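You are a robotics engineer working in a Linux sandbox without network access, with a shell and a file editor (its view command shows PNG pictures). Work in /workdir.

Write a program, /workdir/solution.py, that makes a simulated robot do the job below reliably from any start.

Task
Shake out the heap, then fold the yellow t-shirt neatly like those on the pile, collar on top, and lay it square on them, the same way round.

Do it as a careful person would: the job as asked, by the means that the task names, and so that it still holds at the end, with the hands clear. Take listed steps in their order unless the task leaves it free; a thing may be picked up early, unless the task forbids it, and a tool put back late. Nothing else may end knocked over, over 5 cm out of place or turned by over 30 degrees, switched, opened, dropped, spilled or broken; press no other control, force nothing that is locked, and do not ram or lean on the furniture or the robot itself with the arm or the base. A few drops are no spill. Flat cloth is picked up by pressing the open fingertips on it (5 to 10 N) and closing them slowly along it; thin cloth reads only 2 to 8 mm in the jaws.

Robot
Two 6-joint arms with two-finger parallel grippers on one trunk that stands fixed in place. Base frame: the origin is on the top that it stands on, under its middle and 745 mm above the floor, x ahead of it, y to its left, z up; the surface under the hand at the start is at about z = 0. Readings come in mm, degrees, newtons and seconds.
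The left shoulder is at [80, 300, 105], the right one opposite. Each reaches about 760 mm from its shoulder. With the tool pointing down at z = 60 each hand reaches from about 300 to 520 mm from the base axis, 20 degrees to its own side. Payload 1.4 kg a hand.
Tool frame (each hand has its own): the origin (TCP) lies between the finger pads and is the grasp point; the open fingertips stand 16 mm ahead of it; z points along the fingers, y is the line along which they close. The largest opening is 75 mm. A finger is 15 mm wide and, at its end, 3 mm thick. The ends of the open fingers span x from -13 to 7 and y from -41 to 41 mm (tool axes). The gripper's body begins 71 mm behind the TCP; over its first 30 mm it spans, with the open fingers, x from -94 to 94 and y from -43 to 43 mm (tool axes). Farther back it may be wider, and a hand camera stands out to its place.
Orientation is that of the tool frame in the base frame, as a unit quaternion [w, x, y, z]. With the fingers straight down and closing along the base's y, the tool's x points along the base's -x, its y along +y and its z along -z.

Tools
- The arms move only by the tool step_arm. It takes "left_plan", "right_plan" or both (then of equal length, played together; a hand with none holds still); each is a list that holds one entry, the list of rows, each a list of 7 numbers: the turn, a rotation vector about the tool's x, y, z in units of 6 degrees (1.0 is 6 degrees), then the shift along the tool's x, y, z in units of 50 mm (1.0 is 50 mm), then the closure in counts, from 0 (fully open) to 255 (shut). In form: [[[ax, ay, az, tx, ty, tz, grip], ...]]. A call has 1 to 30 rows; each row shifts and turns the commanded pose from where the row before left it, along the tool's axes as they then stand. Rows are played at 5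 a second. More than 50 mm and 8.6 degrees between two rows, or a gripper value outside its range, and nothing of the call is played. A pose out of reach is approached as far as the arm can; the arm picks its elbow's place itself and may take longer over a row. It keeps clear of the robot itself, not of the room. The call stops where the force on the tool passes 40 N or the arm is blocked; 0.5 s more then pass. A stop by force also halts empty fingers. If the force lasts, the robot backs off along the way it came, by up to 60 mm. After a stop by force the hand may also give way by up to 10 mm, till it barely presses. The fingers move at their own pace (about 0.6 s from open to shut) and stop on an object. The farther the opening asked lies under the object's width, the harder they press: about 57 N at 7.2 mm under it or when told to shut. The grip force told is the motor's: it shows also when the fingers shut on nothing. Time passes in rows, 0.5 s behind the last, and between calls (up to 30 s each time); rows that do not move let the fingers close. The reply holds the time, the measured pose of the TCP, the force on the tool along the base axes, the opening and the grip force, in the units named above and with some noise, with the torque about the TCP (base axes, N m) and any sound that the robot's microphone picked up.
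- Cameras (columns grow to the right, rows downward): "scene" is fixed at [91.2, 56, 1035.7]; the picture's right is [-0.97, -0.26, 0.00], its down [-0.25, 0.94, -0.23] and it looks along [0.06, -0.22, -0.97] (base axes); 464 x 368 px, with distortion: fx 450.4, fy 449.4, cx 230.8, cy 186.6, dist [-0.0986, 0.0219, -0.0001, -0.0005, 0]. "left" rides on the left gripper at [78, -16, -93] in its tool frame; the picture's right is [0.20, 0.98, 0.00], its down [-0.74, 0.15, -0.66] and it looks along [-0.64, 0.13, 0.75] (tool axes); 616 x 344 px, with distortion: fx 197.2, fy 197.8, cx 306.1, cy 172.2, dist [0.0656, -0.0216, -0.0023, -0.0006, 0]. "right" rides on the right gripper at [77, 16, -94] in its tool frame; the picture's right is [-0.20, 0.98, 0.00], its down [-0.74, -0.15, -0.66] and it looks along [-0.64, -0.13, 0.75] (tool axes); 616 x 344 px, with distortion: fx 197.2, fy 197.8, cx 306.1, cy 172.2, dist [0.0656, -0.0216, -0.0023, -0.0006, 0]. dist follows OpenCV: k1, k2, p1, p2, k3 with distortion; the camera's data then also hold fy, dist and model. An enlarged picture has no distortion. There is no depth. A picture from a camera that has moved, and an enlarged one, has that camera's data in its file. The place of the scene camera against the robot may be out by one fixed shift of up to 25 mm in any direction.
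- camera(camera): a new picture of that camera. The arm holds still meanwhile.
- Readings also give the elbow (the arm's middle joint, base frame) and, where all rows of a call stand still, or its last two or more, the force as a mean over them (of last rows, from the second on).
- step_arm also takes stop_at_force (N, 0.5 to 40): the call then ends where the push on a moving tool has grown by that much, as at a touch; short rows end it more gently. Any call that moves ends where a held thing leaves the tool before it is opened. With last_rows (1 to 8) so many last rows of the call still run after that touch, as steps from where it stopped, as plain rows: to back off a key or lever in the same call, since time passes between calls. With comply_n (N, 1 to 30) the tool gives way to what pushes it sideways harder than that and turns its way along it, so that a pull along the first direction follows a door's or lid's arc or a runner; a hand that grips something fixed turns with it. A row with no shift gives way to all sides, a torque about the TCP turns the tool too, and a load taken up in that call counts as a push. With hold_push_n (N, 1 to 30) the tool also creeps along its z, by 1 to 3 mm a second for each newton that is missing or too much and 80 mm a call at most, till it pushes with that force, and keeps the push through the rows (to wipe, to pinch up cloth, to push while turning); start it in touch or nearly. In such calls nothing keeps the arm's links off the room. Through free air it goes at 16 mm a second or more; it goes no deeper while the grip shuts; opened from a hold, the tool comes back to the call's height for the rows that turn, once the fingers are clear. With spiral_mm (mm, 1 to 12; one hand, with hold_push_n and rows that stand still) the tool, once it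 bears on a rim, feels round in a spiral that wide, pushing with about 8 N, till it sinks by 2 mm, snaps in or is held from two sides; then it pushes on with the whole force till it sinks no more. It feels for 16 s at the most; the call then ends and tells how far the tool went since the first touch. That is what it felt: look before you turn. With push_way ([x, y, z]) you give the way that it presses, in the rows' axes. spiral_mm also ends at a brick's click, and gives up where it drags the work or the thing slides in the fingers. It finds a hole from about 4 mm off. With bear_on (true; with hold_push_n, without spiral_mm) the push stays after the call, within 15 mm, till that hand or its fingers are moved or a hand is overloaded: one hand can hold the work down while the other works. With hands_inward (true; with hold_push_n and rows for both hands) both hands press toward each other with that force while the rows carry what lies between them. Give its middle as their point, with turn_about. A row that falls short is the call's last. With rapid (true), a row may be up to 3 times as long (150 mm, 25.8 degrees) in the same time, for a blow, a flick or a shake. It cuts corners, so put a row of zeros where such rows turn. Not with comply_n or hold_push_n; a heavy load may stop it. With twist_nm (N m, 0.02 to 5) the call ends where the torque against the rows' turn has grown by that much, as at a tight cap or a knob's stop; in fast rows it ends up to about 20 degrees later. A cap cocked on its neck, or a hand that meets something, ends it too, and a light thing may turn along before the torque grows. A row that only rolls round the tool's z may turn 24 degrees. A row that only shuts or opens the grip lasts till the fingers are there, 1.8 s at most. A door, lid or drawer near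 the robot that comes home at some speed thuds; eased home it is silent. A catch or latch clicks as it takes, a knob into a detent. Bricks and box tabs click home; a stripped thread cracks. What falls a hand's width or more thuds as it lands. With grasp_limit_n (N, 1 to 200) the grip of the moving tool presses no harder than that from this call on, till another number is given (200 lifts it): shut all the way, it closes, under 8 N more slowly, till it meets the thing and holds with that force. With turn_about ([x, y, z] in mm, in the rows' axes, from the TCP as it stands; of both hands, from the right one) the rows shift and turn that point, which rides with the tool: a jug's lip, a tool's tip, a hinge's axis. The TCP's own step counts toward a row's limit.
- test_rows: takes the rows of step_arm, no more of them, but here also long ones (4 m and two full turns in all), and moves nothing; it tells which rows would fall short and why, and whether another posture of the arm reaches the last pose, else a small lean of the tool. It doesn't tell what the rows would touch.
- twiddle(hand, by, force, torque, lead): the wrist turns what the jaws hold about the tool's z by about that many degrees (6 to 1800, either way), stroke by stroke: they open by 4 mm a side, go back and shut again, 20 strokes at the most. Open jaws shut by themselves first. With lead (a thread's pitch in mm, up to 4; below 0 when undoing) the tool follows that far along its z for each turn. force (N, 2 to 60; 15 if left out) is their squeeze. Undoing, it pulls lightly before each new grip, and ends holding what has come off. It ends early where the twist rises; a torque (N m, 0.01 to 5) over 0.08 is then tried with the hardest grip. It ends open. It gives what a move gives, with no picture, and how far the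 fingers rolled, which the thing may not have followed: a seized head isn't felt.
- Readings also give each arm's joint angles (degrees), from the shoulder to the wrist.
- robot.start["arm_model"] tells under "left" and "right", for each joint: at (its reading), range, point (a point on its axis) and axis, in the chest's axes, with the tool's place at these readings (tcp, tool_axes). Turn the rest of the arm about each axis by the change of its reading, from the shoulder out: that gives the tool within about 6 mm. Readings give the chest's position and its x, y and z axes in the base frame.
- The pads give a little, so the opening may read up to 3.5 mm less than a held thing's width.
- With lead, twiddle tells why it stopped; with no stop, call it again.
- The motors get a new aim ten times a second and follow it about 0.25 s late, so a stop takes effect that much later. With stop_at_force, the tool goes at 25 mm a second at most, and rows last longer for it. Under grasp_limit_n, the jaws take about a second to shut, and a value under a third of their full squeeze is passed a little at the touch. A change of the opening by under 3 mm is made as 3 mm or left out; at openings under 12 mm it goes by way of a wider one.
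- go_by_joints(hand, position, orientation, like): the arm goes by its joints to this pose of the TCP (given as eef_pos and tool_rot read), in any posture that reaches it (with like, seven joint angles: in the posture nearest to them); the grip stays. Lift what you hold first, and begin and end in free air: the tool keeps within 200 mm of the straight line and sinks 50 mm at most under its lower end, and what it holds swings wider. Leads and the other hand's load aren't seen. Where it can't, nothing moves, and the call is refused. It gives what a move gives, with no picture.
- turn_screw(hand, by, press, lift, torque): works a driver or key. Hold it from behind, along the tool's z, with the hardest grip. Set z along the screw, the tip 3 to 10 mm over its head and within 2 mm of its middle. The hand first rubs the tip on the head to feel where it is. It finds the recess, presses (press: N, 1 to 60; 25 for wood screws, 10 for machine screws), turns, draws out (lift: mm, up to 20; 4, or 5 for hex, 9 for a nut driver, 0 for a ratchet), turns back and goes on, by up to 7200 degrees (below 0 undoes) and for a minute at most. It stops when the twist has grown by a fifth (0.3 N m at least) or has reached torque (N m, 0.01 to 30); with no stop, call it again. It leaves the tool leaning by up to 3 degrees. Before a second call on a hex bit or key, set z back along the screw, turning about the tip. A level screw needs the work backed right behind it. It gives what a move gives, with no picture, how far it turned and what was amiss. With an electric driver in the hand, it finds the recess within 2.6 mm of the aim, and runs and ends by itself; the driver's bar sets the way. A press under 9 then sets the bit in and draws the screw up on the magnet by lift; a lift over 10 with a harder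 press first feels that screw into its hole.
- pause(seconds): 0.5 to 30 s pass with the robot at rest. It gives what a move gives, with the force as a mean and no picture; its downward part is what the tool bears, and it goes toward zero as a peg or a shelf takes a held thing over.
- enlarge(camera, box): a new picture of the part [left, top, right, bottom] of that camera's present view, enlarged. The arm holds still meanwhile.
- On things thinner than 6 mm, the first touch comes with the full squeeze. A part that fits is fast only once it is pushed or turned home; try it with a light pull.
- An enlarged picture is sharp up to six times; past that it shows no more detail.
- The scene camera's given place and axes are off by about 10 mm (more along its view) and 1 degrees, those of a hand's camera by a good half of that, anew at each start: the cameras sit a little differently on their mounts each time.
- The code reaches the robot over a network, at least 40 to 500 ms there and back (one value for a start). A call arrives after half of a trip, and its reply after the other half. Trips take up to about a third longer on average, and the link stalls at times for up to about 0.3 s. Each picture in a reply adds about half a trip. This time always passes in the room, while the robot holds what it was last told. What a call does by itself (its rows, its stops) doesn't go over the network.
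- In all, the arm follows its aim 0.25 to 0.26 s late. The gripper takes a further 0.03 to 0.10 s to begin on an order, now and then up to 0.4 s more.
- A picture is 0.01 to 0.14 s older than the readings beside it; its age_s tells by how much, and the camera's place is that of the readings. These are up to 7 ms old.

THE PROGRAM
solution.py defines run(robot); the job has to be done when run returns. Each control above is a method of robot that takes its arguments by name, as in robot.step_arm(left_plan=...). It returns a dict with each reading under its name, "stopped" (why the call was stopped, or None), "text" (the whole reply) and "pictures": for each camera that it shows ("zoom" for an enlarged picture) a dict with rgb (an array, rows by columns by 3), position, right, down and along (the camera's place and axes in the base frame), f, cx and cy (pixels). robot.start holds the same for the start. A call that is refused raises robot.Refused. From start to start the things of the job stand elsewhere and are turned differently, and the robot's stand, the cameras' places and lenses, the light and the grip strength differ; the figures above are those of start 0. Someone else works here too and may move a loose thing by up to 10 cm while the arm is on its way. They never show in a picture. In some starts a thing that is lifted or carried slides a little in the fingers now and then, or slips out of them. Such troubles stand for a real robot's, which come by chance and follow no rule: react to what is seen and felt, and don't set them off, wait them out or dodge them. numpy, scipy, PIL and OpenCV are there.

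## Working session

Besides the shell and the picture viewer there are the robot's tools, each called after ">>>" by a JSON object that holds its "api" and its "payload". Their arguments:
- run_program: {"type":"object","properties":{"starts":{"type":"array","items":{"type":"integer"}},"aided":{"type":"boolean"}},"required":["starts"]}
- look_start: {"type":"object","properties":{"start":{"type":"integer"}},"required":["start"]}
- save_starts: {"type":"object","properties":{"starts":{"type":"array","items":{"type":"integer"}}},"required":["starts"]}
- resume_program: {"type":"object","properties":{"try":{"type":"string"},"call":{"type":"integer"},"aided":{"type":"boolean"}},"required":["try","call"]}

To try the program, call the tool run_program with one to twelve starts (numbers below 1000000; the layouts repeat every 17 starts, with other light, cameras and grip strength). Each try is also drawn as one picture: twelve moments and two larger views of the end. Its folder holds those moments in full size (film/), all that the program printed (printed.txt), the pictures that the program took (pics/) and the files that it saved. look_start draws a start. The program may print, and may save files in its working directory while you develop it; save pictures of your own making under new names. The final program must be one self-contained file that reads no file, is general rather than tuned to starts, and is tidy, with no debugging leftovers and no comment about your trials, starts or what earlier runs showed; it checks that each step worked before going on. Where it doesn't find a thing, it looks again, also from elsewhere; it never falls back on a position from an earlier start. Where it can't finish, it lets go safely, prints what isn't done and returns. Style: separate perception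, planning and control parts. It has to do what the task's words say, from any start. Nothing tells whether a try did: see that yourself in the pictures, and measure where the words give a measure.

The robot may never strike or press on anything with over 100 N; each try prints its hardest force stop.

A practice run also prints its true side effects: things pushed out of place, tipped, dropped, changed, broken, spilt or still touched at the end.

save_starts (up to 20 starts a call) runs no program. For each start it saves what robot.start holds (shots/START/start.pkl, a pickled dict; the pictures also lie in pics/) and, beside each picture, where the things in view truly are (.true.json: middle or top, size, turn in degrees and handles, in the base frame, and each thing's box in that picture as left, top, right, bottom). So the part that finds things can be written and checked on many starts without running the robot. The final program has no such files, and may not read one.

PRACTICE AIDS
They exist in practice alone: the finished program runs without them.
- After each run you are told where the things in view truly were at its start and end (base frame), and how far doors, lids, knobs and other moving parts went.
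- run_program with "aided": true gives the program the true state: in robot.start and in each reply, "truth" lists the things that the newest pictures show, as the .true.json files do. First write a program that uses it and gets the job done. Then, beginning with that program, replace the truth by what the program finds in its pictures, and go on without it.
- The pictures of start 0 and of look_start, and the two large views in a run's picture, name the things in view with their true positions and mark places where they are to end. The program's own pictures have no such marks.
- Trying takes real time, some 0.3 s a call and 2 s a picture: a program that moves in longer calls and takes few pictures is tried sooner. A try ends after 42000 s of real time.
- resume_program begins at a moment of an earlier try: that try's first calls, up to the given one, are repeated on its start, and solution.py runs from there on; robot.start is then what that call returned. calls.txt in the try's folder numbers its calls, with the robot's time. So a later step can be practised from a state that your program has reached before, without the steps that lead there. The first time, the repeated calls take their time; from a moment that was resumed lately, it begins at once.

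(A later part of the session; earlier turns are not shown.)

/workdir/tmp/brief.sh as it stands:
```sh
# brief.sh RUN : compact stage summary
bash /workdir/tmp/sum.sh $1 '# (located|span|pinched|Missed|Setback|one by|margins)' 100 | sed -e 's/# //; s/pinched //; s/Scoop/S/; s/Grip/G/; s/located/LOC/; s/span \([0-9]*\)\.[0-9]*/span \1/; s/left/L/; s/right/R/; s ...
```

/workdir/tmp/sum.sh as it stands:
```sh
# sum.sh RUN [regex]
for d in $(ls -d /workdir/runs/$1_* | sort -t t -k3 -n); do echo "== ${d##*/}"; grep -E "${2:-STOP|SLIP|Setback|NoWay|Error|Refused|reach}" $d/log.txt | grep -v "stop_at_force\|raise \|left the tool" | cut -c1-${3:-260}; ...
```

>>> {"api": "run_program", "payload": {"starts": [172,173,174,176,177,178,179,180,181,184,185,186], "aided": true}}

```text
start 172: the program ran to its end; ended at 469 s after 374 calls; force stops 0; side effects: none; picture: runs/038_start172/film.png
truly, at the start (base frame, mm): yellow t-shirt middle [227.0, -41.0, 28.0], its own corners (two of the hem, then the upper outer ends) [[288.0, -63.0, 2.0], [266.0, 26.0, 2.0], [237.0, 55.0, 1.0], [265.0, -126.0, 1.0]], the middle of its top edge [128.0, -13.0, 2.0], 21% lying open; folded pink t-shirt middle [316.0, -535.0, 39.0], turned 67.0 degrees; folded green t-shirt middle [307.0, -540.0, 18.0], turned 65.0 degrees; shirt board middle [310.0, -538.0, 4.0], turned 66.0 degrees
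truly, at the end (base frame, mm): yellow t-shirt middle [332.0, -531.0, 65.0], its own corners (two of the hem, then the upper outer ends) [[248.0, -547.0, 57.0], [310.0, -468.0, 52.0], [264.0, -498.0, 59.0], [295.0, -481.0, 78.0]], the middle of its top edge [210.0, -488.0, 50.0], 30% lying open; folded pink t-shirt middle [319.0, -537.0, 39.0], turned 67.0 degrees; folded green t-shirt middle [309.0, -542.0, 18.0], turned 65.0 degrees; shirt board middle [311.0, -542.0, 4.0], turned 66.0 degrees

start 173: the program ran to its end; ended at 501 s after 338 calls; force stops 1, the hardest at 40 N; side effects: none; picture: runs/038_start173/film.png
truly, at the start (base frame, mm): yellow t-shirt middle [270.0, 39.0, 28.0], its own corners (two of the hem, then the upper outer ends) [[205.0, 37.0, 2.0], [259.0, -38.0, 2.0], [296.0, -54.0, 1.0], [203.0, 104.0, 1.0]], the middle of its top edge [372.0, 50.0, 2.0], 20% lying open; folded pink t-shirt middle [94.0, 536.0, 39.0], turned -92.0 degrees; folded green t-shirt middle [104.0, 537.0, 18.0], turned -95.0 degrees; shirt board middle [100.0, 540.0, 4.0], turned -93.0 degrees
truly, at the end (base frame, mm): yellow t-shirt middle [80.0, 528.0, 62.0], its own corners (two of the hem, then the upper outer ends) [[167.0, 596.0, 55.0], [157.0, 445.0, 55.0], [130.0, 574.0, 59.0], [132.0, 467.0, 65.0]], the middle of its top edge [189.0, 525.0, 51.0], 27% lying open

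start 174: the program ran to its end; ended at 695 s after 389 calls; force stops 0; side effects: none; picture: runs/038_start174/film.png
truly, at the start (base frame, mm): yellow t-shirt middle [233.0, 14.0, 28.0], its own corners (two of the hem, then the upper outer ends) [[169.0, 4.0, 2.0], [231.0, -64.0, 2.0], [270.0, -76.0, 1.0], [159.0, 70.0, 1.0]], the middle of its top edge [333.0, 36.0, 2.0], 21% lying open; folded pink t-shirt middle [76.0, 579.0, 39.0], turned -92.0 degrees; folded green t-shirt middle [86.0, 580.0, 18.0], turned -95.0 degrees; shirt board middle [81.0, 583.0, 4.0], turned -93.0 degrees
truly, at the end (base frame, mm): yellow t-shirt middle [52.0, 576.0, 64.0], its own corners (two of the hem, then the upper outer ends) [[122.0, 619.0, 62.0], [116.0, 491.0, 61.0], [115.0, 610.0, 68.0], [132.0, 545.0, 51.0]], the middle of its top edge [156.0, 541.0, 51.0], 27% lying open

start 176: the program ran to its end; ended at 546 s after 407 calls; force stops 0; side effects: none; picture: runs/038_start176/film.png
truly, at the start (base frame, mm): yellow t-shirt middle [320.0, 35.0, 28.0], its own corners (two of the hem, then the upper outer ends) [[264.0, 70.0, 2.0], [267.0, -22.0, 2.0], [288.0, -57.0, 1.0], [301.0, 126.0, 1.0]], the middle of its top edge [410.0, -14.0, 2.0], 20% lying open; folded pink t-shirt middle [183.0, 564.0, 39.0], turned -59.0 degrees; folded green t-shirt middle [188.0, 569.0, 18.0], turned -61.0 degrees; shirt board middle [185.0, 571.0, 4.0], turned -60.0 degrees
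truly, at the end (base frame, mm): yellow t-shirt middle [194.0, 561.0, 64.0], its own corners (two of the hem, then the upper outer ends) [[246.0, 641.0, 58.0], [298.0, 558.0, 54.0], [201.0, 631.0, 65.0], [279.0, 550.0, 70.0]], the middle of its top edge [303.0, 599.0, 51.0], 27% lying open; folded pink t-shirt middle [198.0, 567.0, 39.0], turned -60.0 degrees; folded green t-shirt middle [203.0, 572.0, 18.0], turned -63.0 degrees; shirt board middle [198.0, 577.0, 4.0], turned -61.0 degrees

start 177: the program ran to its end; ended at 587 s after 411 calls; force stops 0; side effects: none; picture: runs/038_start177/film.png
truly, at the start (base frame, mm): yellow t-shirt middle [325.0, 90.0, 28.0], its own corners (two of the hem, then the upper outer ends) [[260.0, 91.0, 2.0], [309.0, 14.0, 2.0], [346.0, -5.0, 1.0], [262.0, 158.0, 1.0]], the middle of its top edge [427.0, 94.0, 2.0], 21% lying open; folded green t-shirt middle [181.0, 672.0, 18.0], turned -72.0 degrees; shirt board middle [175.0, 670.0, 4.0], turned -70.0 degrees
truly, at the end (base frame, mm): yellow t-shirt middle [174.0, 674.0, 61.0], its own corners (two of the hem, then the upper outer ends) [[180.0, 789.0, 44.0], [261.0, 631.0, 57.0], [208.0, 716.0, 57.0], [281.0, 736.0, 31.0]], the middle of its top edge [304.0, 666.0, 42.0], 32% lying open

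start 178: the program ran to its end; ended at 589 s after 339 calls; force stops 0; side effects: none; picture: runs/038_start178/film.png
truly, at the start (base frame, mm): yellow t-shirt middle [252.0, 7.0, 28.0], its own corners (two of the hem, then the upper outer ends) [[316.0, -9.0, 2.0], [284.0, 78.0, 2.0], [253.0, 104.0, 1.0], [299.0, -74.0, 1.0]], the middle of its top edge [151.0, 25.0, 2.0], 21% lying open; folded pink t-shirt middle [380.0, -575.0, 39.0], turned 116.0 degrees; folded green t-shirt middle [373.0, -581.0, 18.0], turned 113.0 degrees; shirt board middle [377.0, -582.0, 4.0], turned 114.0 degrees
truly, at the end (base frame, mm): yellow t-shirt middle [428.0, -546.0, 65.0], its own corners (two of the hem, then the upper outer ends) [[355.0, -617.0, 55.0], [350.0, -558.0, 60.0], [420.0, -603.0, 61.0], [365.0, -536.0, 70.0]], the middle of its top edge [331.0, -598.0, 51.0], 25% lying open; folded pink t-shirt middle [407.0, -551.0, 39.0], turned 115.0 degrees; shirt board middle [401.0, -541.0, 4.0], turned 106.0 degrees; folded green t-shirt middle [398.0, -555.0, 18.0], turned 111.0 degrees

start 179: the program ran to its end; ended at 657 s after 461 calls; force stops 0; side effects: none; picture: runs/038_start179/film.png
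truly, at the start (base frame, mm): yellow t-shirt middle [258.0, 33.0, 28.0], its own corners (two of the hem, then the upper outer ends) [[205.0, 72.0, 2.0], [202.0, -20.0, 2.0], [222.0, -56.0, 1.0], [245.0, 126.0, 1.0]], the middle of its top edge [345.0, -20.0, 2.0], 21% lying open
truly, at the end (base frame, mm): yellow t-shirt middle [39.0, 597.0, 63.0], its own corners (two of the hem, then the upper outer ends) [[149.0, 650.0, 60.0], [112.0, 556.0, 64.0], [129.0, 612.0, 53.0], [61.0, 521.0, 69.0]], the middle of its top edge [135.0, 553.0, 51.0], 27% lying open

start 180: the program ran to its end; ended at 548 s after 354 calls; force stops 0; side effects: none; picture: runs/038_start180/film.png
truly, at the start (base frame, mm): yellow t-shirt middle [233.0, 32.0, 28.0], its own corners (two of the hem, then the upper outer ends) [[170.0, 49.0, 2.0], [199.0, -38.0, 2.0], [230.0, -65.0, 1.0], [188.0, 114.0, 1.0]], the middle of its top edge [333.0, 12.0, 2.0], 20% lying open; folded pink t-shirt middle [96.0, 604.0, 39.0], turned -92.0 degrees; folded green t-shirt middle [106.0, 605.0, 18.0], turned -94.0 degrees; shirt board middle [101.0, 608.0, 4.0], turned -93.0 degrees
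truly, at the end (base frame, mm): yellow t-shirt middle [309.0, -20.0, 11.0], its own corners (two of the hem, then the upper outer ends) [[322.0, 116.0, 2.0], [298.0, 182.0, 17.0], [233.0, -111.0, 24.0], [373.0, -127.0, 7.0]], the middle of its top edge [309.0, -206.0, 2.0], 38% lying open

start 181: the program ran to its end; ended at 561 s after 387 calls; force stops 0; side effects: none; picture: runs/038_start181/film.png
truly, at the start (base frame, mm): yellow t-shirt middle [179.0, -80.0, 28.0], its own corners (two of the hem, then the upper outer ends) [[244.0, -88.0, 2.0], [202.0, -7.0, 2.0], [168.0, 15.0, 1.0], [236.0, -155.0, 1.0]], the middle of its top edge [77.0, -76.0, 2.0], 20% lying open; folded pink t-shirt middle [346.0, -551.0, 39.0], turned 90.0 degrees; folded green t-shirt middle [336.0, -553.0, 18.0], turned 87.0 degrees; shirt board middle [340.0, -555.0, 4.0], turned 88.0 degrees
truly, at the end (base frame, mm): yellow t-shirt middle [371.0, -550.0, 67.0], its own corners (two of the hem, then the upper outer ends) [[287.0, -613.0, 53.0], [266.0, -488.0, 56.0], [339.0, -550.0, 66.0], [353.0, -579.0, 70.0]], the middle of its top edge [262.0, -548.0, 51.0], 25% lying open; folded pink t-shirt middle [345.0, -549.0, 39.0], turned 87.0 degrees; folded green t-shirt middle [335.0, -550.0, 18.0], turned 85.0 degrees; shirt board middle [339.0, -556.0, 4.0], turned 86.0 degrees

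start 184: the program ran to its end; ended at 835 s after 492 calls; force stops 0; side effects: none; picture: runs/038_start184/film.png
truly, at the start (base frame, mm): yellow t-shirt middle [235.0, 43.0, 28.0], its own corners (two of the hem, then the upper outer ends) [[171.0, 58.0, 2.0], [203.0, -28.0, 2.0], [235.0, -54.0, 1.0], [187.0, 123.0, 1.0]], the middle of its top edge [336.0, 26.0, 2.0], 20% lying open; folded pink t-shirt middle [68.0, 576.0, 39.0], turned -90.0 degrees; folded green t-shirt middle [78.0, 579.0, 18.0], turned -93.0 degrees
truly, at the end (base frame, mm): yellow t-shirt middle [32.0, 567.0, 65.0], its own corners (two of the hem, then the upper outer ends) [[127.0, 621.0, 54.0], [121.0, 541.0, 55.0], [55.0, 620.0, 62.0], [106.0, 513.0, 70.0]], the middle of its top edge [139.0, 547.0, 51.0], 25% lying open

start 185: the program ran to its end; ended at 510 s after 357 calls; force stops 0; side effects: none; picture: runs/038_start185/film.png
truly, at the start (base frame, mm): yellow t-shirt middle [225.0, 96.0, 28.0], its own corners (two of the hem, then the upper outer ends) [[290.0, 99.0, 2.0], [235.0, 173.0, 2.0], [198.0, 189.0, 1.0], [293.0, 32.0, 1.0]], the middle of its top edge [123.0, 84.0, 2.0], 21% lying open; folded pink t-shirt middle [394.0, -455.0, 39.0], turned 105.0 degrees; folded green t-shirt middle [384.0, -467.0, 18.0], turned 102.0 degrees; shirt board middle [390.0, -460.0, 4.0], turned 104.0 degrees
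truly, at the end (base frame, mm): yellow t-shirt middle [395.0, -429.0, 66.0], its own corners (two of the hem, then the upper outer ends) [[325.0, -459.0, 52.0], [320.0, -415.0, 56.0], [347.0, -494.0, 58.0], [335.0, -394.0, 65.0]], the middle of its top edge [272.0, -455.0, 45.0], 26% lying open; folded pink t-shirt middle [392.0, -440.0, 39.0], turned 104.0 degrees; folded green t-shirt middle [381.0, -455.0, 18.0], turned 101.0 degrees; shirt board middle [388.0, -451.0, 4.0], turned 103.0 degrees

start 186: the program ran to its end; ended at 681 s after 506 calls; force stops 0; side effects: none; picture: runs/038_start186/film.png
truly, at the start (base frame, mm): yellow t-shirt middle [342.0, 52.0, 28.0], its own corners (two of the hem, then the upper outer ends) [[277.0, 62.0, 2.0], [316.0, -21.0, 2.0], [350.0, -44.0, 1.0], [288.0, 128.0, 1.0]], the middle of its top edge [443.0, 44.0, 2.0], 20% lying open; folded pink t-shirt middle [149.0, 578.0, 39.0], turned -96.0 degrees; folded green t-shirt middle [159.0, 575.0, 18.0], turned -98.0 degrees; shirt board middle [154.0, 582.0, 4.0], turned -97.0 degrees
truly, at the end (base frame, mm): yellow t-shirt middle [153.0, 561.0, 63.0], its own corners (two of the hem, then the upper outer ends) [[217.0, 659.0, 58.0], [213.0, 511.0, 54.0], [226.0, 596.0, 51.0], [245.0, 556.0, 54.0]], the middle of its top edge [262.0, 537.0, 51.0], 30% lying open; folded pink t-shirt middle [159.0, 564.0, 39.0], turned -87.0 degrees; folded green t-shirt middle [169.0, 567.0, 18.0], turned -90.0 degrees; shirt board middle [163.0, 568.0, 4.0], turned -89.0 degrees
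```

```bash
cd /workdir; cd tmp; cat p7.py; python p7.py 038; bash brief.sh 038
```

```text
# p7.py RUNS : tops of resumed tries in the pile's frame
from lm import *
sc=1.3; ims=[]
def frame_of(line,shape):
    a,b=shape-shape.mean(0),line-line.mean(0); ang=np.degrees(np.arctan2((a[:,0]*b[:,1]-a[:,1]*b[:,0]).sum(),(a*b).sum())); return Frame(line.mean(0),ang,shape.mean(0))
for run in sys.argv[1].split(','):
  for d in sorted(glob.glob(f'/workdir/runs/{run}_start*'),key=lambda r:(side_of(int(r.split('start')[-1])),int(r.split('start')[-1]))):
    s=int(d.split('start')[-1])
    try: Tp=[m for m in stream(d+'/maps.pkl') if m[0][8:-4]=='top']
    except FileNotFoundError: continue
    for f,_,lines,truth in Tp:
        F=frame_of(lines[1],PILED); t=load(d+'/'+f); U,W=np.meshgrid(np.arange(475,170,-1/sc),np.arange(135,-135,-1/sc),indexing='ij')
        P=(F.place(np.stack([U,W],-1))-MAP_ORIGIN).astype(np.float32); im=cv2.remap(t.rgb[...,::-1].copy(),P[...,1],P[...,0],cv2.INTER_CUBIC)
        px=lambda q:(int((135-q[1])*sc),int((475-q[0])*sc)); cv2.rectangle(im,px((438,94.5)),px((209,-94.5)),(0,0,255),1)
        o=F.local(lines[0]); lo,hi=o.min(0),o.max(0)
        cv2.putText(im,f'{run} {s} {"LR"[side_of(s)<0]} {hi[0]-lo[0]:.0f}x{hi[1]-lo[1]:.0f}',(3,13),0,.5,(0,0,0),1); ims.append(im)
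        print(run,s,'LR'[side_of(s)<0],'fold %3.0f collar %3.0f right %3.0f left %3.0f'%(209-lo[0],hi[0]-438,-lo[1]-94.5,hi[1]-94.5),'size',(hi-lo).round())
n=min(len(ims),6 if len(ims)>10 else 5)
while len(ims)%n: ims.append(ims[0]*0)
cv2.imwrite('a.png',np.vstack([np.hstack(ims[i:i+n]) for i in range(0,len(ims),n)]))
038 172 R fold   4 collar  17 right  34 left  -4 size [250. 219.]
038 178 R fold  17 collar -11 right -16 left  -2 size [235. 171.]
038 181 R fold  14 collar -18 right  -7 left  -1 size [225. 181.]
038 185 R fold   3 collar  19 right  12 left -22 size [251. 180.]
038 173 L fold   3 collar  -7 right  18 left   3 size [225. 210.]
038 174 L fold  10 collar  -7 right  17 left   9 size [232. 215.]
038 176 L fold   7 collar   9 right  12 left -11 size [245. 190.]
038 177 L fold  -3 collar  15 right  21 left  13 size [242. 223.]
038 179 L fold  16 collar -11 right  15 left  10 size [234. 214.]
038 184 L fold   5 collar  -6 right  20 left -20 size [229. 189.]
038 186 L fold   8 collar  11 right  26 left   5 size [247. 220.]

== 038_start172 L G 42 -2.0 g5.3; R G 42 -4.8 g2.7; span 388 LOC cuff [519.1 -37.1] 178.0 0.78 | LOC cuff [524. -43.7] 177.4 1.0 | L S 37 -0.4 g2.3; R S 37 13.7 g1.9; span 314 LOC hem [153.8 -3.5] -0.2 0.74 | LOC hem [151.8 -3.2] -0.2 0.74 | R S 38 2.5 g1.9; L S 38 3.5 g3.0; LOC side [142.4 2.4] -1.3 0.95 | L S 38 4.4 g1.9; R S 38 7.7 g3.8; LOC side [130. -6.2] 0.4 0.9 | L S 33 2.4 g3.0; LOC tuck [127.9 -4.2] -1.0 0.94 | L S 45 0.8 g2.7; R S 45 -5.1 g1.9; L S 45 0.7 g2.7; R S 45 -1.5 g1.1; Missed the fingers did not catch the cloth LOC half [127.9 1.5] -1.9 0.79 | L S 45 1.6 g2.3; R S 45 -5.1 g3.4; L S 45 4.0 g2.3; LOC half [136.2 -65.3] 10.6 0.9 | R S 48 -6.4 g5.3; L S 48 1.1 g3.4; L S 48 0.7 g3.0; margins [ 0.3 27.8 9.4 -6. ] [311.1 0.1] 
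== 038_start173 L G 42 -7.8 g2.6; R G 42 -6.4 g2.9; span 465 LOC cuff [490.2 81.2] -177.3 0.74 | LOC cuff [489.3 78.1] -177.0 0.97 | L S 37 4.2 g3.9; R S 37 7.7 g2.1; span 309 LOC hem [156.4 2.7] 7.0 0.96 | LOC hem [157.4 4. ] 7.4 0.98 | L S 32 2.6 g3.1; R G 42 0.4 g2.9; span 389 LOC sidehang [307.9 209.5] -88.7 0.93 | R S 38 9.1 g2.6; L S 37 3.7 g4.9; LOC side [302.7 213.3] -86.7 0.97 | L SlantS 47 5.0 g3.4; R SlantS 47 -1.1 g3.6; LOC half [324.3 211.8] -91.8 0.95 | L S 48 -4.0 g4.2; R S 48 -0.0 g6.2; L S 48 -4.1 g4.7; margins [ 1.3 14.9 -12. -2. ] [309.8 -2.1] 
== 038_start174 L G 42 -3.6 g3.0; R G 42 -4.5 g1.9; span 438 LOC cuff [506.6 75.6] -174.0 0.66 | LOC cuff [505.7 72.2] -174.6 0.93 | L S 37 8.8 g2.6; R S 37 0.4 g1.9; span 310 LOC hem [155.9 4.9] 1.8 0.99 | LOC hem [155.5 0.7] 2.2 0.99 | L S 32 -6.3 g2.6; R G 42 1.6 g4.1; span 386 LOC sidehang [312.2 217.4] -90.9 0.85 | L S 41 -5.4 g4.8; R S 41 -2.4 g3.3; span 371 LOC rehang [291.6 206.2] -85.5 0.98 | L S 41 1.9 g4.1; R S 41 -2.1 g4.4; span 379 LOC rehang [296.2 202.6] -86.2 1.0 | R S 38 8.5 g3.0; L S 37 2.8 g4.1; LOC side [289.5 205.9] -84.9 1.0 | L SlantS 47 1.3 g3.7; R SlantS 47 1.3 g0.0; R SlantS 47 -0.7 g2.2; LOC half [288.5 206.5] -86.1 1.0 | L S 48 -1.9 g5.5; R S 48 -3.5 g8.9; margins [ 8.8 14.7 -11.1 -5.7] False Setback the shirt does not lie square on the pile 
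== 038_start176 L G 42 -3.4 g2.2; R G 42 -2.5 g2.5; span 426 LOC cuff [507.9 48. ] -174.7 0.59 | LOC cuff [509.4 58.1] -175.2 0.92 | L S 37 7.2 g2.2; R S 37 2.9 g2.2; span 307 LOC hem [161.5 1.7] 2.5 1.0 | LOC hem [159.2 1.9] 2.5 0.99 | L S 32 -5.5 g2.2; R G 42 2.6 g2.5; span 388 LOC sidehang [304.2 210.9] -88.4 0.98 | L S 41 -4.1 g4.0; R S 41 -0.1 g3.7; span 379 LOC rehang [305.3 205.5] -88.5 0.97 | L S 41 -4.1 g7.1; R S 41 0.4 g3.7; span 379 LOC rehang [310.3 203. ] -87.7 0.96 | R S 38 5.9 g3.7; L S 38 7.8 g2.5; LOC side [305.4 205.9] -86.7 0.99 | L SlantS 47 6.7 g3.4; R SlantS 47 10.0 g0.0; R SlantS 47 -0.1 g2.5; LOC half [311.8 202.4] -88.5 1.0 | L S 48 -3.3 g3.1; R S 48 -3.0 g6.8; L S 48 -6.9 g7.4; margins [ 5.4 6.8 1.4 -13.3] [306.9 -11. ] 
== 038_start177 L G 42 -4.2 g1.9; R G 42 -6.3 g3.0; span 462 LOC cuff [501.2 51. ] -179.0 0.83 | LOC cuff [492.4 60.1] -177.1 0.96 | L S 37 2.1 g3.0; R S 37 6.9 g1.8; span 308 LOC hem [146.3 9. ] 3.6 0.93 | LOC hem [146.2 8.1] 3.9 0.93 | L S 32 4.1 g1.6; R G 42 -0.4 g2.6; L S 32 3.2 g2.5; span 393 LOC sidehang [295.8 225.6] -87.2 0.9 | L S 41 1.0 g3.1; R S 41 -0.9 g6.0; span 381 LOC rehang [309.2 205.5] -89.3 0.91 | R S 38 9.2 g2.4; L S 36 0.8 g2.3; LOC side [301.3 211. ] -87.2 0.94 | L SlantS 47 -0.7 g3.2; R SlantS 47 -0.6 g1.8; R SlantS 47 -3.8 g1.8; LOC half [315.1 207. ] -90.9 0.95 | L S 48 -3.0 g0.6; R S 48 -2.8 g6.0; L S 48 -4.8 g1.9; Missed the fingers did not catch the cloth LOC half [321.8 204. ] -91.8 0.94 | L S 48 24.7 g3.9; R S 48 -0.1 g4.0; L S 48 -6.2 g3.3; R S 48 -2.2 g4.7; margins [-3.4 17.8 12.7 11.4] [331.2 -25.4] 
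== 038_start178 L G 42 -2.7 g2.2; R G 42 -2.5 g2.5; span 444 LOC cuff [506.3 -34.4] -178.3 0.81 | LOC cuff [502.3 -37.5] 179.6 0.97 | L S 37 3.3 g2.8; R S 37 10.7 g2.0; span 314 LOC hem [162.4 -7.6] 1.7 1.0 | LOC hem [161.1 -9. ] 2.1 1.0 | R S 38 8.3 g4.2; L S 38 12.5 g2.5; LOC side [157.7 -6.9] 1.4 0.96 | L S 38 -1.1 g2.5; R S 38 18.7 g2.2; LOC side [147. -8.7] 2.8 0.99 | L S 45 -5.6 g4.2; R S 45 -13.4 g3.6; LOC half [154.8 -21.4] 4.4 0.98 | R S 48 -6.6 g7.3; L S 48 8.1 g6.2; margins [ 13.8 -16.7 -20.2 -2.9] [282.5 10. ] 
== 038_start179 L G 42 -7.2 g2.8; R G 42 -2.2 g1.8; span 396 LOC cuff [525.9 74.9] -169.6 0.63 | LOC cuff [522.3 67. ] -172.9 0.93 | L S 37 9.4 g3.2; R S 37 2.7 g0.0; R S 37 3.8 g2.0; span 314 LOC hem [150.2 11.2] -2.9 0.65 | LOC hem [149.6 11. ] -3.0 0.65 | L S 32 -5.4 g4.8; R G 42 -0.0 g3.0; span 364 LOC sidehang [305.8 221. ] -91.2 0.81 | L S 41 -9.7 g5.0; R S 41 5.0 g3.5; span 367 LOC rehang [306.5 209.3] -88.0 0.95 | L S 41 -8.8 g4.0; R S 41 4.5 g3.5; span 375 LOC rehang [305.7 202.2] -87.2 0.87 | L S 41 -5.1 g5.2; R S 41 10.4 g3.2; span 386 LOC rehang [309.2 201.4] -87.5 0.78 | R S 38 1.9 g3.0; L S 38 4.3 g2.2; LOC side [300.3 210.6] -85.5 0.96 | L SlantS 47 2.3 g3.8; R SlantS 47 12.5 g1.8; R SlantS 47 11.3 g2.8; LOC half [285. 209.9] -84.6 0.97 | L S 48 0.3 g4.0; R S 48 2.4 g6.8; L S 48 -2.0 g6.0; margins [ 9. 12.4 -14.6 -0.6] [302.3 -18.4] 
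== 038_start180 L G 42 -6.1 g2.2; R G 42 -0.5 g2.9; span 397 LOC cuff [529.2 43.2] -176.7 0.59 | LOC cuff [513.6 58.7] -174.6 0.94 | L S 37 7.7 g2.2; R S 37 3.9 g1.8; span 311 LOC hem [159.4 6.3] 1.1 0.88 | LOC hem [158.6 5.6] 1.9 0.9 | L S 32 1.6 g4.3; R G 42 1.9 g2.6; span 385 LOC sidehang [302.3 217.7] -89.2 0.96 | R S 38 4.5 g2.9; L S 37 4.1 g2.6; LOC side [293.9 223. ] -88.8 0.96 | L SlantS 47 4.6 g3.5; R SlantS 47 4.4 g0.0; R SlantS 47 2.4 g1.9; Missed the shirt slipped from the fingers LOC half [304.9 218. ] -91.0 0.74 | L SlantS 47 4.4 g3.5; R SlantS 47 13.6 g0.0; R SlantS 47 5.7 g0.0; Missed the fingers did not catch the cloth LOC half [303.8 218.2] -90.8 0.71 | L SlantS 47 3.2 g3.5; R SlantS 47 11.7 g0.0; R SlantS 47 2.6 g0.0; Missed the fingers did not catch the cloth LOC half [297.6 219.4] -89.7 0.71 | L SlantS 47 3.5 g3.5; R SlantS 47 8.1 g0.0; R SlantS 47 0.2 g0.0; Setback the fingers did not catch the cloth 
== 038_start181 L G 42 -5.6 g2.7; R G 42 -0.0 g1.8; span 412 LOC cuff [516. -26.2] -177.2 0.86 | LOC cuff [510.8 -31.8] -179.0 0.89 | L S 37 5.0 g2.5; R S 37 8.8 g1.8; span 311 LOC hem [135.4 -8.5] -0.5 0.61 | LOC hem [133.1 -5. ] -0.5 1.0 | L S 37 1.7 g2.5; R S 37 -1.0 g0.0; R S 37 -2.1 g1.6; span 308 LOC hem [137.1 -5.4] -6.3 0.84 | R S 38 2.8 g2.2; L S 38 7.2 g3.1; LOC side [130.6 -5.3] -6.2 0.73 | L S 38 0.6 g3.1; R S 38 10.9 g2.2; LOC side [120. -6.8] -6.0 0.79 | R S 33 2.8 g2.5; LOC tuck [117.4 -14.8] -3.1 0.89 | L S 45 0.1 g0.0; R S 45 23.7 g0.0; L S 45 -1.0 g2.9; R S 45 -8.0 g2.5; LOC half [132.8 16.9] -9.2 0.79 | R S 48 -7.9 g7.0; L S 48 -7.7 g6.1; margins [ 13.7 -10. -24.4 -7.7] [274.5 3.8] 
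== 038_start184 L G 42 -10.0 g1.8; R G 42 -3.5 g2.1; span 390 LOC cuff [523.1 64.9] -173.1 0.69 | LOC cuff [520.9 64.2] -173.9 0.94 | L S 37 13.8 g1.8; R S 37 0.7 g1.8; span 311 LOC hem [154.3 13.6] -4.4 0.97 | LOC hem [152.5 14. ] -4.2 0.97 | L S 32 -12.7 g3.0; R G 42 1.9 g2.5; span 391 LOC sidehang [309.3 227.6] -90.5 0.9 | L S 41 -9.4 g4.1; R S 41 3.9 g3.5; span 379 LOC rehang [303.6 199.4] -87.3 0.94 | R S 38 1.0 g3.0; L S 34 15.0 g0.0; L S 34 11.9 g3.2; LOC side [304. 204.7] -87.4 1.0 | L SlantS 47 11.5 g3.0; R SlantS 47 8.0 g2.1; R SlantS 47 6.3 g3.9; LOC half [293.3 203.3] -87.3 0.95 | L S 48 13.7 g2.3; R S 48 2.4 g6.9; L S 48 26.1 g2.1; Missed the fingers did not catch the cloth LOC half [313.3 200.2] -91.4 0.88 | L S 48 -9.4 g0.0; R S 48 1.1 g6.7; L S 48 -5.3 g0.0; Missed the fingers did not catch the cloth LOC half [319.8 195.3] -91.9 0.86 | L S 48 -2.3 g3.2; R S 48 -2.7 g6.4; L S 48 -2.2 g6.2; margins [ 4.4 17.5 -7.8 -22.8] [308.6 -14.9] 
== 038_start185 L G 42 -3.0 g2.9; R G 42 -3.4 g2.4; span 415 LOC cuff [505.4 -27.2] -177.8 0.86 | LOC cuff [506.7 -27. ] -178.1 1.0 | L S 37 -3.7 g2.4; R S 37 11.9 g1.8; span 311 LOC hem [144.9 -5.8] 1.2 0.96 | LOC hem [145.4 -6.4] 1.6 0.96 | R S 38 5.4 g2.2; L S 38 7.9 g2.4; LOC side [141.6 -7.8] 1.6 0.95 | L S 38 -0.3 g2.2; R S 38 12.6 g2.2; LOC side [131.7 -16.1] 4.6 0.84 | L S 45 -1.0 g3.2; R S 45 -2.1 g2.7; R S 45 -3.8 g2.1; LOC half [137.5 -1.6] 1.5 0.96 | R S 48 -3.5 g5.1; L S 48 0.2 g0.6; L S 48 45.1 g0.0; Missed the fingers did not catch the cloth LOC half [140.6 -34. ] 6.0 0.74 | R S 48 -2.7 g0.6; L S 48 -4.1 g4.6; R S 48 -0.7 g3.0; margins [ 1.2 7.4 12.7 -23.4] [311.6 -2.3] 
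== 038_start186 L G 42 -6.5 g1.9; R G 42 -6.9 g2.6; span 474 LOC cuff [492.6 72.6] -178.5 0.79 | LOC cuff [490.8 77.5] -176.5 0.96 | L S 37 3.6 g2.4; R S 37 4.3 g1.9; span 312 LOC hem [151.1 0.7] 5.8 0.97 | LOC hem [150.9 1.3] 6.2 0.97 | L S 32 3.5 g1.9; R G 42 5.3 g3.1; span 388 LOC sidehang [284.6 194.8] -86.4 0.79 | L S 41 2.4 g2.9; R S 41 -3.9 g3.1; span 388 LOC rehang [302.4 204.8] -88.8 0.86 | R S 38 6.3 g2.4; L S 38 1.6 g2.9; LOC side [297.5 216.5] -87.4 0.92 | L SlantS 47 0.6 g3.6; R SlantS 47 4.5 g0.0; R SlantS 47 4.0 g1.2; Missed the fingers did not catch the cloth LOC half [298.3 217.9] -87.5 0.89 | L SlantS 47 3.0 g4.1; R SlantS 47 6.2 g0.0; R SlantS 47 -1.4 g2.2; LOC half [296.4 217.8] -88.1 0.99 | L S 48 -3.4 g0.5; R S 48 2.5 g7.7; L S 48 -2.5 g0.0; Missed the fingers did not catch the cloth LOC half [308.5 216.4] -90.1 1.0 | L S 48 -4.9 g0.0; R S 48 1.4 g7.4; L S 48 23.0 g2.2; Missed the fingers did not catch the cloth LOC half [326.4 209.7] -93.1 0.96 | L S 48 24.4 g0.0; R S 48 3.2 g6.5; L S 48 -3.7 g1.7; Missed the fingers did not catch the cloth LOC half [337.6 206.6] -95.1 0.96 | L S 48 -4.5 g3.6; R S 48 4.3 g5.0; L S 48 24.1 g4.8; margins [ 5.7 21. 2. 1.7] [326.3 -8.5] 
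```

View /workdir/tmp/a.png

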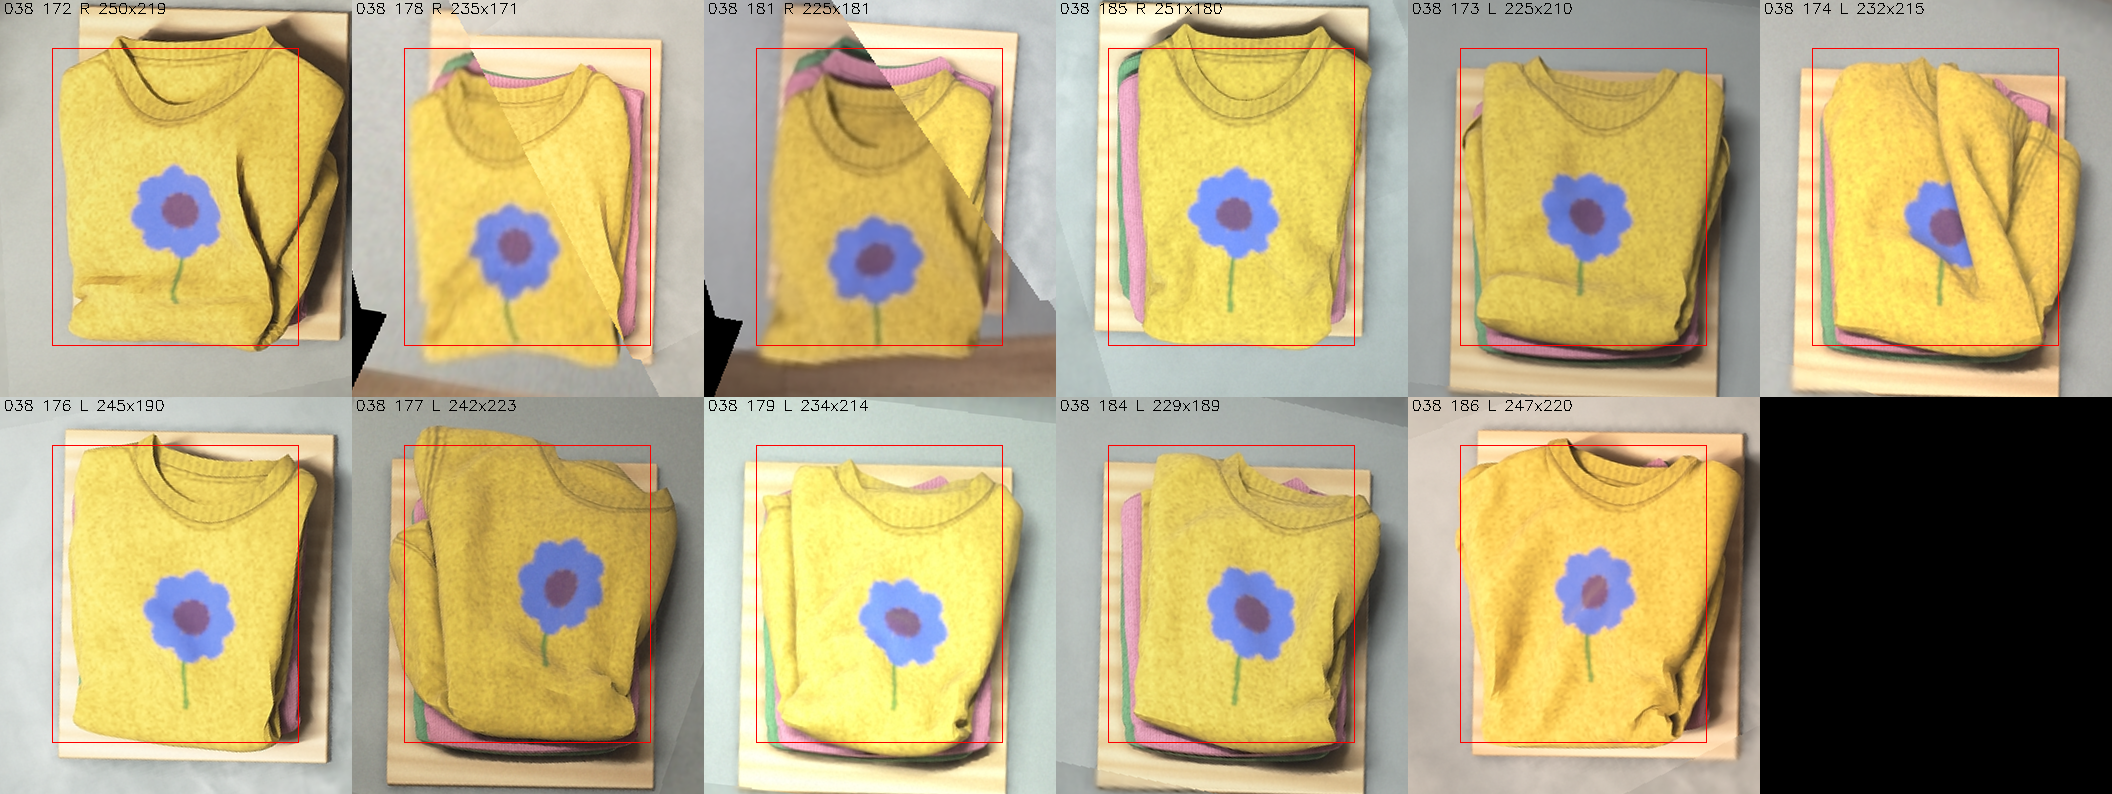

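```bash
cd /workdir/tmp; for s in 172 173 174 176 177 178 179 180 181 184 185 186; do grep -o "real=[0-9]*" ../runs/038_start$s/log.txt | tail -1; done | xargs; cat q2.py; cat q1.py; grep -n "take\|# mid\|pinched" ../runs/038_start176/log.txt | tail -16 | cut -c1-330
```

```text
real=3718 real=3500 real=4504 real=3869 real=4047 real=3503 real=4530 real=3872 real=3669 real=5061 real=3875 real=4658
# q2.py RUN starts : H2 strip / held / packet in base frame with truth
from lm import *
sc=1.15; cols=[]
for s in sys.argv[2].split(','):
    s,k=(s+':0').split(':')[:2]; run=sys.argv[1]
    if '/' in s: run,s=s.split('/')
    d=f'/workdir/runs/{run}_start{s}'; M=stream(d+'/maps.pkl'); i=[i for i,m in enumerate(M) if m[0][8:-4]=='p4'][int(k)]; col=[]
    c=Cloth([load(d+'/'+M[i+1][0])]).centre
    for m in M[i-1:i+2]:
        x0,x1,y0,y1=int(c[0])-135,int(c[0])+135,int(c[1])-150,int(c[1])+(350 if m is M[i-1] else 150)
        t=load(d+'/'+m[0]); im=t.rgb[x0+140:x1+140,y0+900:y1+900][::-1,::-1,::-1]; im=cv2.resize(np.ascontiguousarray(im),None,fx=sc,fy=sc,interpolation=cv2.INTER_CUBIC)
        y=[t for t in m[3] if 'yellow' in t['name']][0]
        for p,n in zip(y['own_corners']+[y['neck']],'hiABN'): cv2.putText(im,n,(int((y1-p[1])*sc)-4,int((x1-p[0])*sc)+4),0,.5,(200,0,0),1)
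        cv2.putText(im,s+' '+m[0][4:-4],(3,13),0,.5,(0,0,255),1); col.append(im)
    cols.append(np.hstack(col))
cv2.imwrite('a.png',np.vstack(cols))
# q1.py RUN starts(s or s:k for the k-th top) : strip, packet (mirrored), held, top; collar up
from lm import *
sc=float(sys.argv[3]) if len(sys.argv)>3 else 1.1; rows=[]
def cut(d,f,F,mirror,label,pts=(),u0=170):
    t=load(d+'/'+f); U,W=np.meshgrid(np.arange(470,u0,-1/sc),np.arange(135,-135,-1/sc)*(-1 if mirror else 1),indexing='ij')
    P=(F.place(np.stack([U,W],-1))-MAP_ORIGIN).astype(np.float32); im=cv2.remap(t.rgb[...,::-1].copy(),P[...,1],P[...,0],cv2.INTER_CUBIC)
    px=lambda q:(int((135-q[1]*(-1 if mirror else 1))*sc),int((470-q[0])*sc))
    for v in (94.5,-94.5): cv2.line(im,px((470,v)),px((u0,v)),(0,0,255),1)
    for q,n in zip(pts,'hiABN'): cv2.putText(im,n,tuple(np.add(px(F.local(np.array(q[:2]))),(-4,4)).tolist()),0,.5,(160,0,0),1)
    cv2.putText(im,label,(3,13),0,.5,(0,0,0),1); return im
def frame_of(line,shape):
    a,b=shape-shape.mean(0),line-line.mean(0); ang=np.degrees(np.arctan2((a[:,0]*b[:,1]-a[:,1]*b[:,0]).sum(),(a*b).sum())); return Frame(line.mean(0),ang,shape.mean(0))
for s in sys.argv[2].split(','):
    s,k=(s+':0').split(':')[:2]; run=sys.argv[1]
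    if '/' in s: run,s=s.split('/')
    d=f'/workdir/runs/{run}_start{s}'; M=stream(d+'/maps.pkl'); M=M[:[i for i,m in enumerate(M) if m[0][8:-4]=='top'][int(k)]+1]; last=lambda *n:[m for m in M if m[0][8:-4] in n][-1]
    Y=lambda m:(lambda y:y['own_corners']+[y['neck']])([t for t in m[3] if 'yellow' in t['name']][0]) if m[3] else ()
    h,tp,st=last('half'),last('top'),last('side','tuck'); c=Cloth([load(d+'/'+h[0])])
    Fh=max((match(c,FOLDED,Frame(c.centre,a,FOLDED_MIDDLE),20,20) for a in (0,-90)),key=lambda r:r[1]*(abs(wrap(r[0].heading+(90 if side_of(int(s))>0 else 0)))<30))[0]; Fp=frame_of(tp[2][1],PILED)
    rows.append(np.vstack([cut(d,st[0],Fh,True,s+' strip (mirrored)',Y(st),-25),cut(d,h[0],Fh,True,'packet (mirrored)',Y(h)),cut(d,last('p5')[0],Fp,False,'held'),cut(d,tp[0],Fp,False,'top',Y(tp))]))
cv2.imwrite('a.png',np.hstack(rows))
334:# pinched right SlantScoop 47 lag 10.0 gap 0.0 [-13.1  -1.9   2.2]
341:# mid right 0.5 18.5 short 18.0 [-6.4 -4.7 11.4] 37.8
343:# mid right 0.5 24.4 short 16.7 [-8.6  1.7  8.4] 37.8
345:# mid right 0.5 21.2 short 6.8 [-4.9  2.8  6. ] 37.8
347:# pinched right SlantScoop 47 lag -0.1 gap 2.5 [ 4.2 -8.7  3.7]
385:# take {'left': array([239.4, -45.4,  14.8,  10.5,  45.9,  -6.2]), 'right': array([385.2, -39.2,  15.8,  -7.5,   2.1, -14.9])} {'left': array([296.7, 199.2,  80.6, -68. ,  48. , -28.1]), 'right': array([354.9,  46.7,  79.4, -59. ,  35. ,  35. ])}
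389:# mid left 0.0 21.9 short 21.9 [-14.8   6.2  24.2] 30.1
390:# mid right -1.6 1.3 short 2.9 [ 4.2  3.9 12.6] 30.1
392:# mid left 0.0 21.2 short 12.4 [-6.2  6.3 10. ] 29.8
393:# mid right -1.6 1.2 short 2.7 [ 3.8  3.8 11.5] 30.1
395:# pinched left Scoop 48 lag -3.3 gap 3.1 [ 2.4 -2.9  6.5]
396:# pinched right Scoop 48 lag -3.0 gap 6.8 [-8.7 -1.8  1.5]
402:# mid left -0.4 23.6 short 24.1 [-13.7   6.5  23.4] 38.8
404:# mid left -0.4 29.8 short 20.6 [-8.8  9.7 14.8] 38.8
406:# mid left -0.4 5.6 short -11.8 [-0.2  2.   0.7] 37.5
408:# pinched left Scoop 48 lag -6.9 gap 7.4 [  7.4 -11.2   9.1]
```

```bash
cd /workdir/tmp; ls ../runs/038_start180; cat pr.py
```

```text
calls.txt
film
film.png
keep.pkl
log.txt
map_040_pile.png
map_044_heap.png
map_066_cuff.png
map_115_cuff.png
map_139_hem.png
map_180_hem.png
map_196_p2.png
map_209_sidehang.png
map_222_p3.png
map_232_side.png
map_255_p4.png
map_266_half.png
map_286_p4.png
map_296_half.png
map_317_p4.png
map_327_half.png
map_348_p4.png
maps.pkl
pics
printed.txt
probe_2_held_left.jpg
probe_2_held_right.jpg
probe_2_opened_left.jpg
probe_2_opened_right.jpg
probe_2_pinched_left.jpg
probe_2_pinched_right.jpg
probe_3_held_left.jpg
probe_3_held_right.jpg
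probe_3_opened_left.jpg
probe_3_opened_right.jpg
probe_3_pinched_left.jpg
probe_3_pinched_right.jpg
probe_4_held_left.jpg
probe_4_held_right.jpg
probe_4_opened_left.jpg
probe_4_opened_right.jpg
probe_4_pinched_left.jpg
probe_4_pinched_right.jpg
recs.pkl
solution.py
# pr.py RUN starts stages names [scale] [crop]
import sys,glob,cv2,numpy as np,os
a=sys.argv; sc=float(a[5]) if len(a)>5 else .75; c=[int(v) for v in a[6].split(',')] if len(a)>6 else (160,50,470,290)
rows=[]
for s in a[2].split(','):
    for st in a[3].split(','):
        row=[]
        for h in ('left','right'):
            for n in a[4].split(','):
                f=f'/workdir/runs/{a[1]}_start{s}/probe_{st}_{n}_{h}.jpg'
                im=cv2.imread(f) if os.path.exists(f) else np.zeros((344,616,3),np.uint8)
                im=cv2.resize(im,(616,344))[c[1]:c[3],c[0]:c[2]]; im=cv2.resize(im,None,fx=sc,fy=sc,interpolation=cv2.INTER_AREA if sc<1 else cv2.INTER_CUBIC)
                cv2.putText(im,f'{s} {st} {n} {h[0]}',(3,13),0,.45,(0,0,255),1); row.append(im)
        rows.append(np.hstack(row))
cv2.imwrite('/workdir/tmp/a.png',np.vstack(rows))
```

```bash
cd /workdir/tmp; for r in 037 038; do for d in ../runs/${r}_start*; do s=${d##*start}; grep -q SlantScoop $d/log.txt && { echo "== $r $s"; awk '/located side|located tuck/{n=NR} {a[NR]=$0} END{}' $d/log.txt; grep "SlantScoop" $d/log.txt | head -3 | cut -c10-100; grep -B14 -m1 "SlantScoop" $d/log.txt | grep "# take" | cut -c1-150; }; done; done
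```

```text
== 037 156
 left SlantScoop 47 lag 1.9 gap 4.2 [ 0.5  2.3 -0.9]
 right SlantScoop 47 lag 1.5 gap 2.2 [-3.4 -2.9  5.6]
 right SlantScoop 47 lag -4.3 gap 3.8 [  7.  -12.5   4.9]
# take {'left': array([329.7, 176.7,  16.5, -48.4,   0.1, -15.9]), 'right': array([234.1, 154.3,  15.9,  59.6,  27.3,  25.7])} {'left': array([ 363.1,
== 037 157
 left SlantScoop 47 lag 2.0 gap 3.8 [ 0.8  2.3 -1.3]
 right SlantScoop 47 lag 4.8 gap 3.1 [-3.9  2.7  4.5]
# take {'left': array([357.9, 173.4,  16.5, -53.2,  -1.2, -15.9]), 'right': array([255.3, 161.5,  15.9,  54.8,  29.3,  23.4])} {'left': array([ 362.9,
== 037 159
 left SlantScoop 47 lag 7.1 gap 3.2 [ 7.8  1.3 -1.6]
 right SlantScoop 47 lag 4.4 gap 1.7 [ 3.8 17.1  2.8]
 right SlantScoop 47 lag 2.0 gap 3.5 [13.1 12.1  3.5]
# take {'left': array([332.1, 177.8,  16.1, -54. ,  -6.1,  -9.4]), 'right': array([229.1, 152.8,  15.9,  63. ,  25.7,  27.3])} {'left': array([ 390.4,
== 037 160
 left SlantScoop 47 lag 2.2 gap 4.3 [-1.1  4.6  1.8]
 right SlantScoop 47 lag 0.5 gap 0.0 [-1.  -1.3  6.1]
 right SlantScoop 47 lag -1.5 gap 3.7 [ 7.8 -6.9  6.2]
# take {'left': array([327.3, 176.7,  16.5, -48.3,   0.1, -15.9]), 'right': array([206.8, 152.8,  15.9,  68.7,  22.8,  29.7])} {'left': array([ 358.6,
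== 037 162
 left SlantScoop 47 lag 5.8 gap 2.5 [6.1 1.4 0.5]
 right SlantScoop 47 lag -0.8 gap 3.0 [2.8 2.5 4.3]
 left SlantScoop 47 lag 5.7 gap 3.6 [-0.2 -4.   0.7]
# take {'left': array([367.2, 170.3,  16.5, -53.2,  -1.2, -15.9]), 'right': array([266.7, 159. ,  15.9,  54.8,  29.3,  23.4])} {'left': array([ 376.2,
== 037 163
 left SlantScoop 47 lag 6.2 gap 4.2 [ 3.1  5.8 -1.3]
 right SlantScoop 47 lag 5.0 gap 0.0 [-5.6  0.5  1.3]
 right SlantScoop 47 lag -2.1 gap 0.0 [ 9.5 -4.1  3.6]
# take {'left': array([343. , 185.6,  16.6, -49.2,   5.1, -22. ]), 'right': array([233.5, 163.6,  15.9,  58.8,  27.6,  25.4])} {'left': array([ 381.5,
== 037 167
 left SlantScoop 47 lag 0.0 gap 3.9 [ 1.5 -1.7  2.5]
 right SlantScoop 47 lag 10.8 gap 2.0 [-6.8  8.8  5. ]
 right SlantScoop 47 lag 9.2 gap 3.1 [1.5 4.  4.6]
# take {'left': array([330.6, 183.1,  16.6, -48. ,   5.6, -21.9]), 'right': array([221.8, 161.1,  15.9,  51. ,  30.8,  21.4])} {'left': array([ 375.8,
== 037 169
 left SlantScoop 47 lag 5.5 gap 3.4 [4.4 3.3 3.4]
 right SlantScoop 47 lag -0.3 gap 2.0 [-1.  -1.9  4.9]
 right SlantScoop 47 lag -2.9 gap 2.8 [ 9.2 -5.9  6.6]
# take {'left': array([352.4, 192.2,  16.6, -53.4,   3.5, -22.3]), 'right': array([242.6, 179.5,  15.9,  54.6,  29.4,  23.2])} {'left': array([ 357.6,
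== 038 173
 left SlantScoop 47 lag 5.0 gap 3.4 [1.9 5.6 0.6]
 right SlantScoop 47 lag -1.1 gap 3.6 [1.4 0.1 5.4]
# take {'left': array([354.7, 178.1,  16.6, -50.7,   4.6, -22.1]), 'right': array([245.5, 161.7,  15.9,  57.3,  28.3,  24.6])} {'left': array([ 364.2,
== 038 174
 left SlantScoop 47 lag 1.3 gap 3.7 [ 0.8  1.  -0.8]
 right SlantScoop 47 lag 1.3 gap 0.0 [-3.2 -2.8  2.7]
 right SlantScoop 47 lag -0.7 gap 2.2 [ 6.  -7.2  2.4]
# take {'left': array([341.1, 173.5,  16.6, -48.9,   5.2, -22. ]), 'right': array([228.9, 150.6,  15.9,  59.1,  27.5,  25.5])} {'left': array([ 364.3,
== 038 176
 left SlantScoop 47 lag 6.7 gap 3.4 [6.7 2.4 0.4]
 right SlantScoop 47 lag 10.0 gap 0.0 [-13.1  -1.9   2.2]
 right SlantScoop 47 lag -0.1 gap 2.5 [ 4.2 -8.7  3.7]
# take {'left': array([355.2, 171.1,  16.6, -50.7,   4.5, -22.1]), 'right': array([243. , 153.1,  15.9,  57.3,  28.3,  24.6])} {'left': array([ 368.1,
== 038 177
 left SlantScoop 47 lag -0.7 gap 3.2 [-3.1  2.7  2.3]
 right SlantScoop 47 lag -0.6 gap 1.8 [-2.7 -5.3  4.5]
 right SlantScoop 47 lag -3.8 gap 1.8 [ 8.7 -8.5  5.4]
# take {'left': array([351.2, 176.3,  16.6, -51.2,   4.3, -22.2]), 'right': array([228.6, 158. ,  15.9,  56.8,  28.5,  24.4])} {'left': array([ 366.2,
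== 038 179
 left SlantScoop 47 lag 2.3 gap 3.8 [1.9 1.3 1. ]
 right SlantScoop 47 lag 12.5 gap 1.8 [-9.8  7.9  1.3]
 right SlantScoop 47 lag 11.3 gap 2.8 [0.1 6.2 1.8]
# take {'left': array([349.7, 177.7,  16.6, -49.5,   5. , -22. ]), 'right': array([238.1, 156.5,  15.9,  58.5,  27.8,  25.2])} {'left': array([ 370.8,
== 038 180
 left SlantScoop 47 lag 4.6 gap 3.5 [3.3 3.3 0.3]
 right SlantScoop 47 lag 4.4 gap 0.0 [-7.3 -2.7  3.6]
 right SlantScoop 47 lag 2.4 gap 1.9 [ 2.7 -6.3  4.3]
# take {'left': array([344.2, 186.9,  16.6, -52.8,   3.7, -22.3]), 'right': array([232.2, 172.6,  15.9,  55.2,  29.2,  23.6])} {'left': array([ 344.2,
== 038 184
 left SlantScoop 47 lag 11.5 gap 3.0 [11.5  3.2 -1.2]
 right SlantScoop 47 lag 8.0 gap 2.1 [-7.5  3.1  3.8]
 right SlantScoop 47 lag 6.3 gap 3.9 [ 0.1 -3.3  4.3]
# take {'left': array([356.7, 168.1,  16.5, -60.4,  -3.2, -15.6]), 'right': array([247.8, 153. ,  15.9,  56.6,  28.6,  24.3])} {'left': array([ 361.2,
== 038 186
 left SlantScoop 47 lag 0.6 gap 3.6 [-0.2  1.3 -0.7]
 right SlantScoop 47 lag 4.5 gap 0.0 [-7.5 -3.2  2.5]
 right SlantScoop 47 lag 4.0 gap 1.2 [-0.4 -8.1  2.3]
# take {'left': array([348.9, 181.4,  16.6, -51.4,   4.3, -22.2]), 'right': array([236.3, 164.5,  15.9,  56.6,  28.6,  24.3])} {'left': array([ 357.1,
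```

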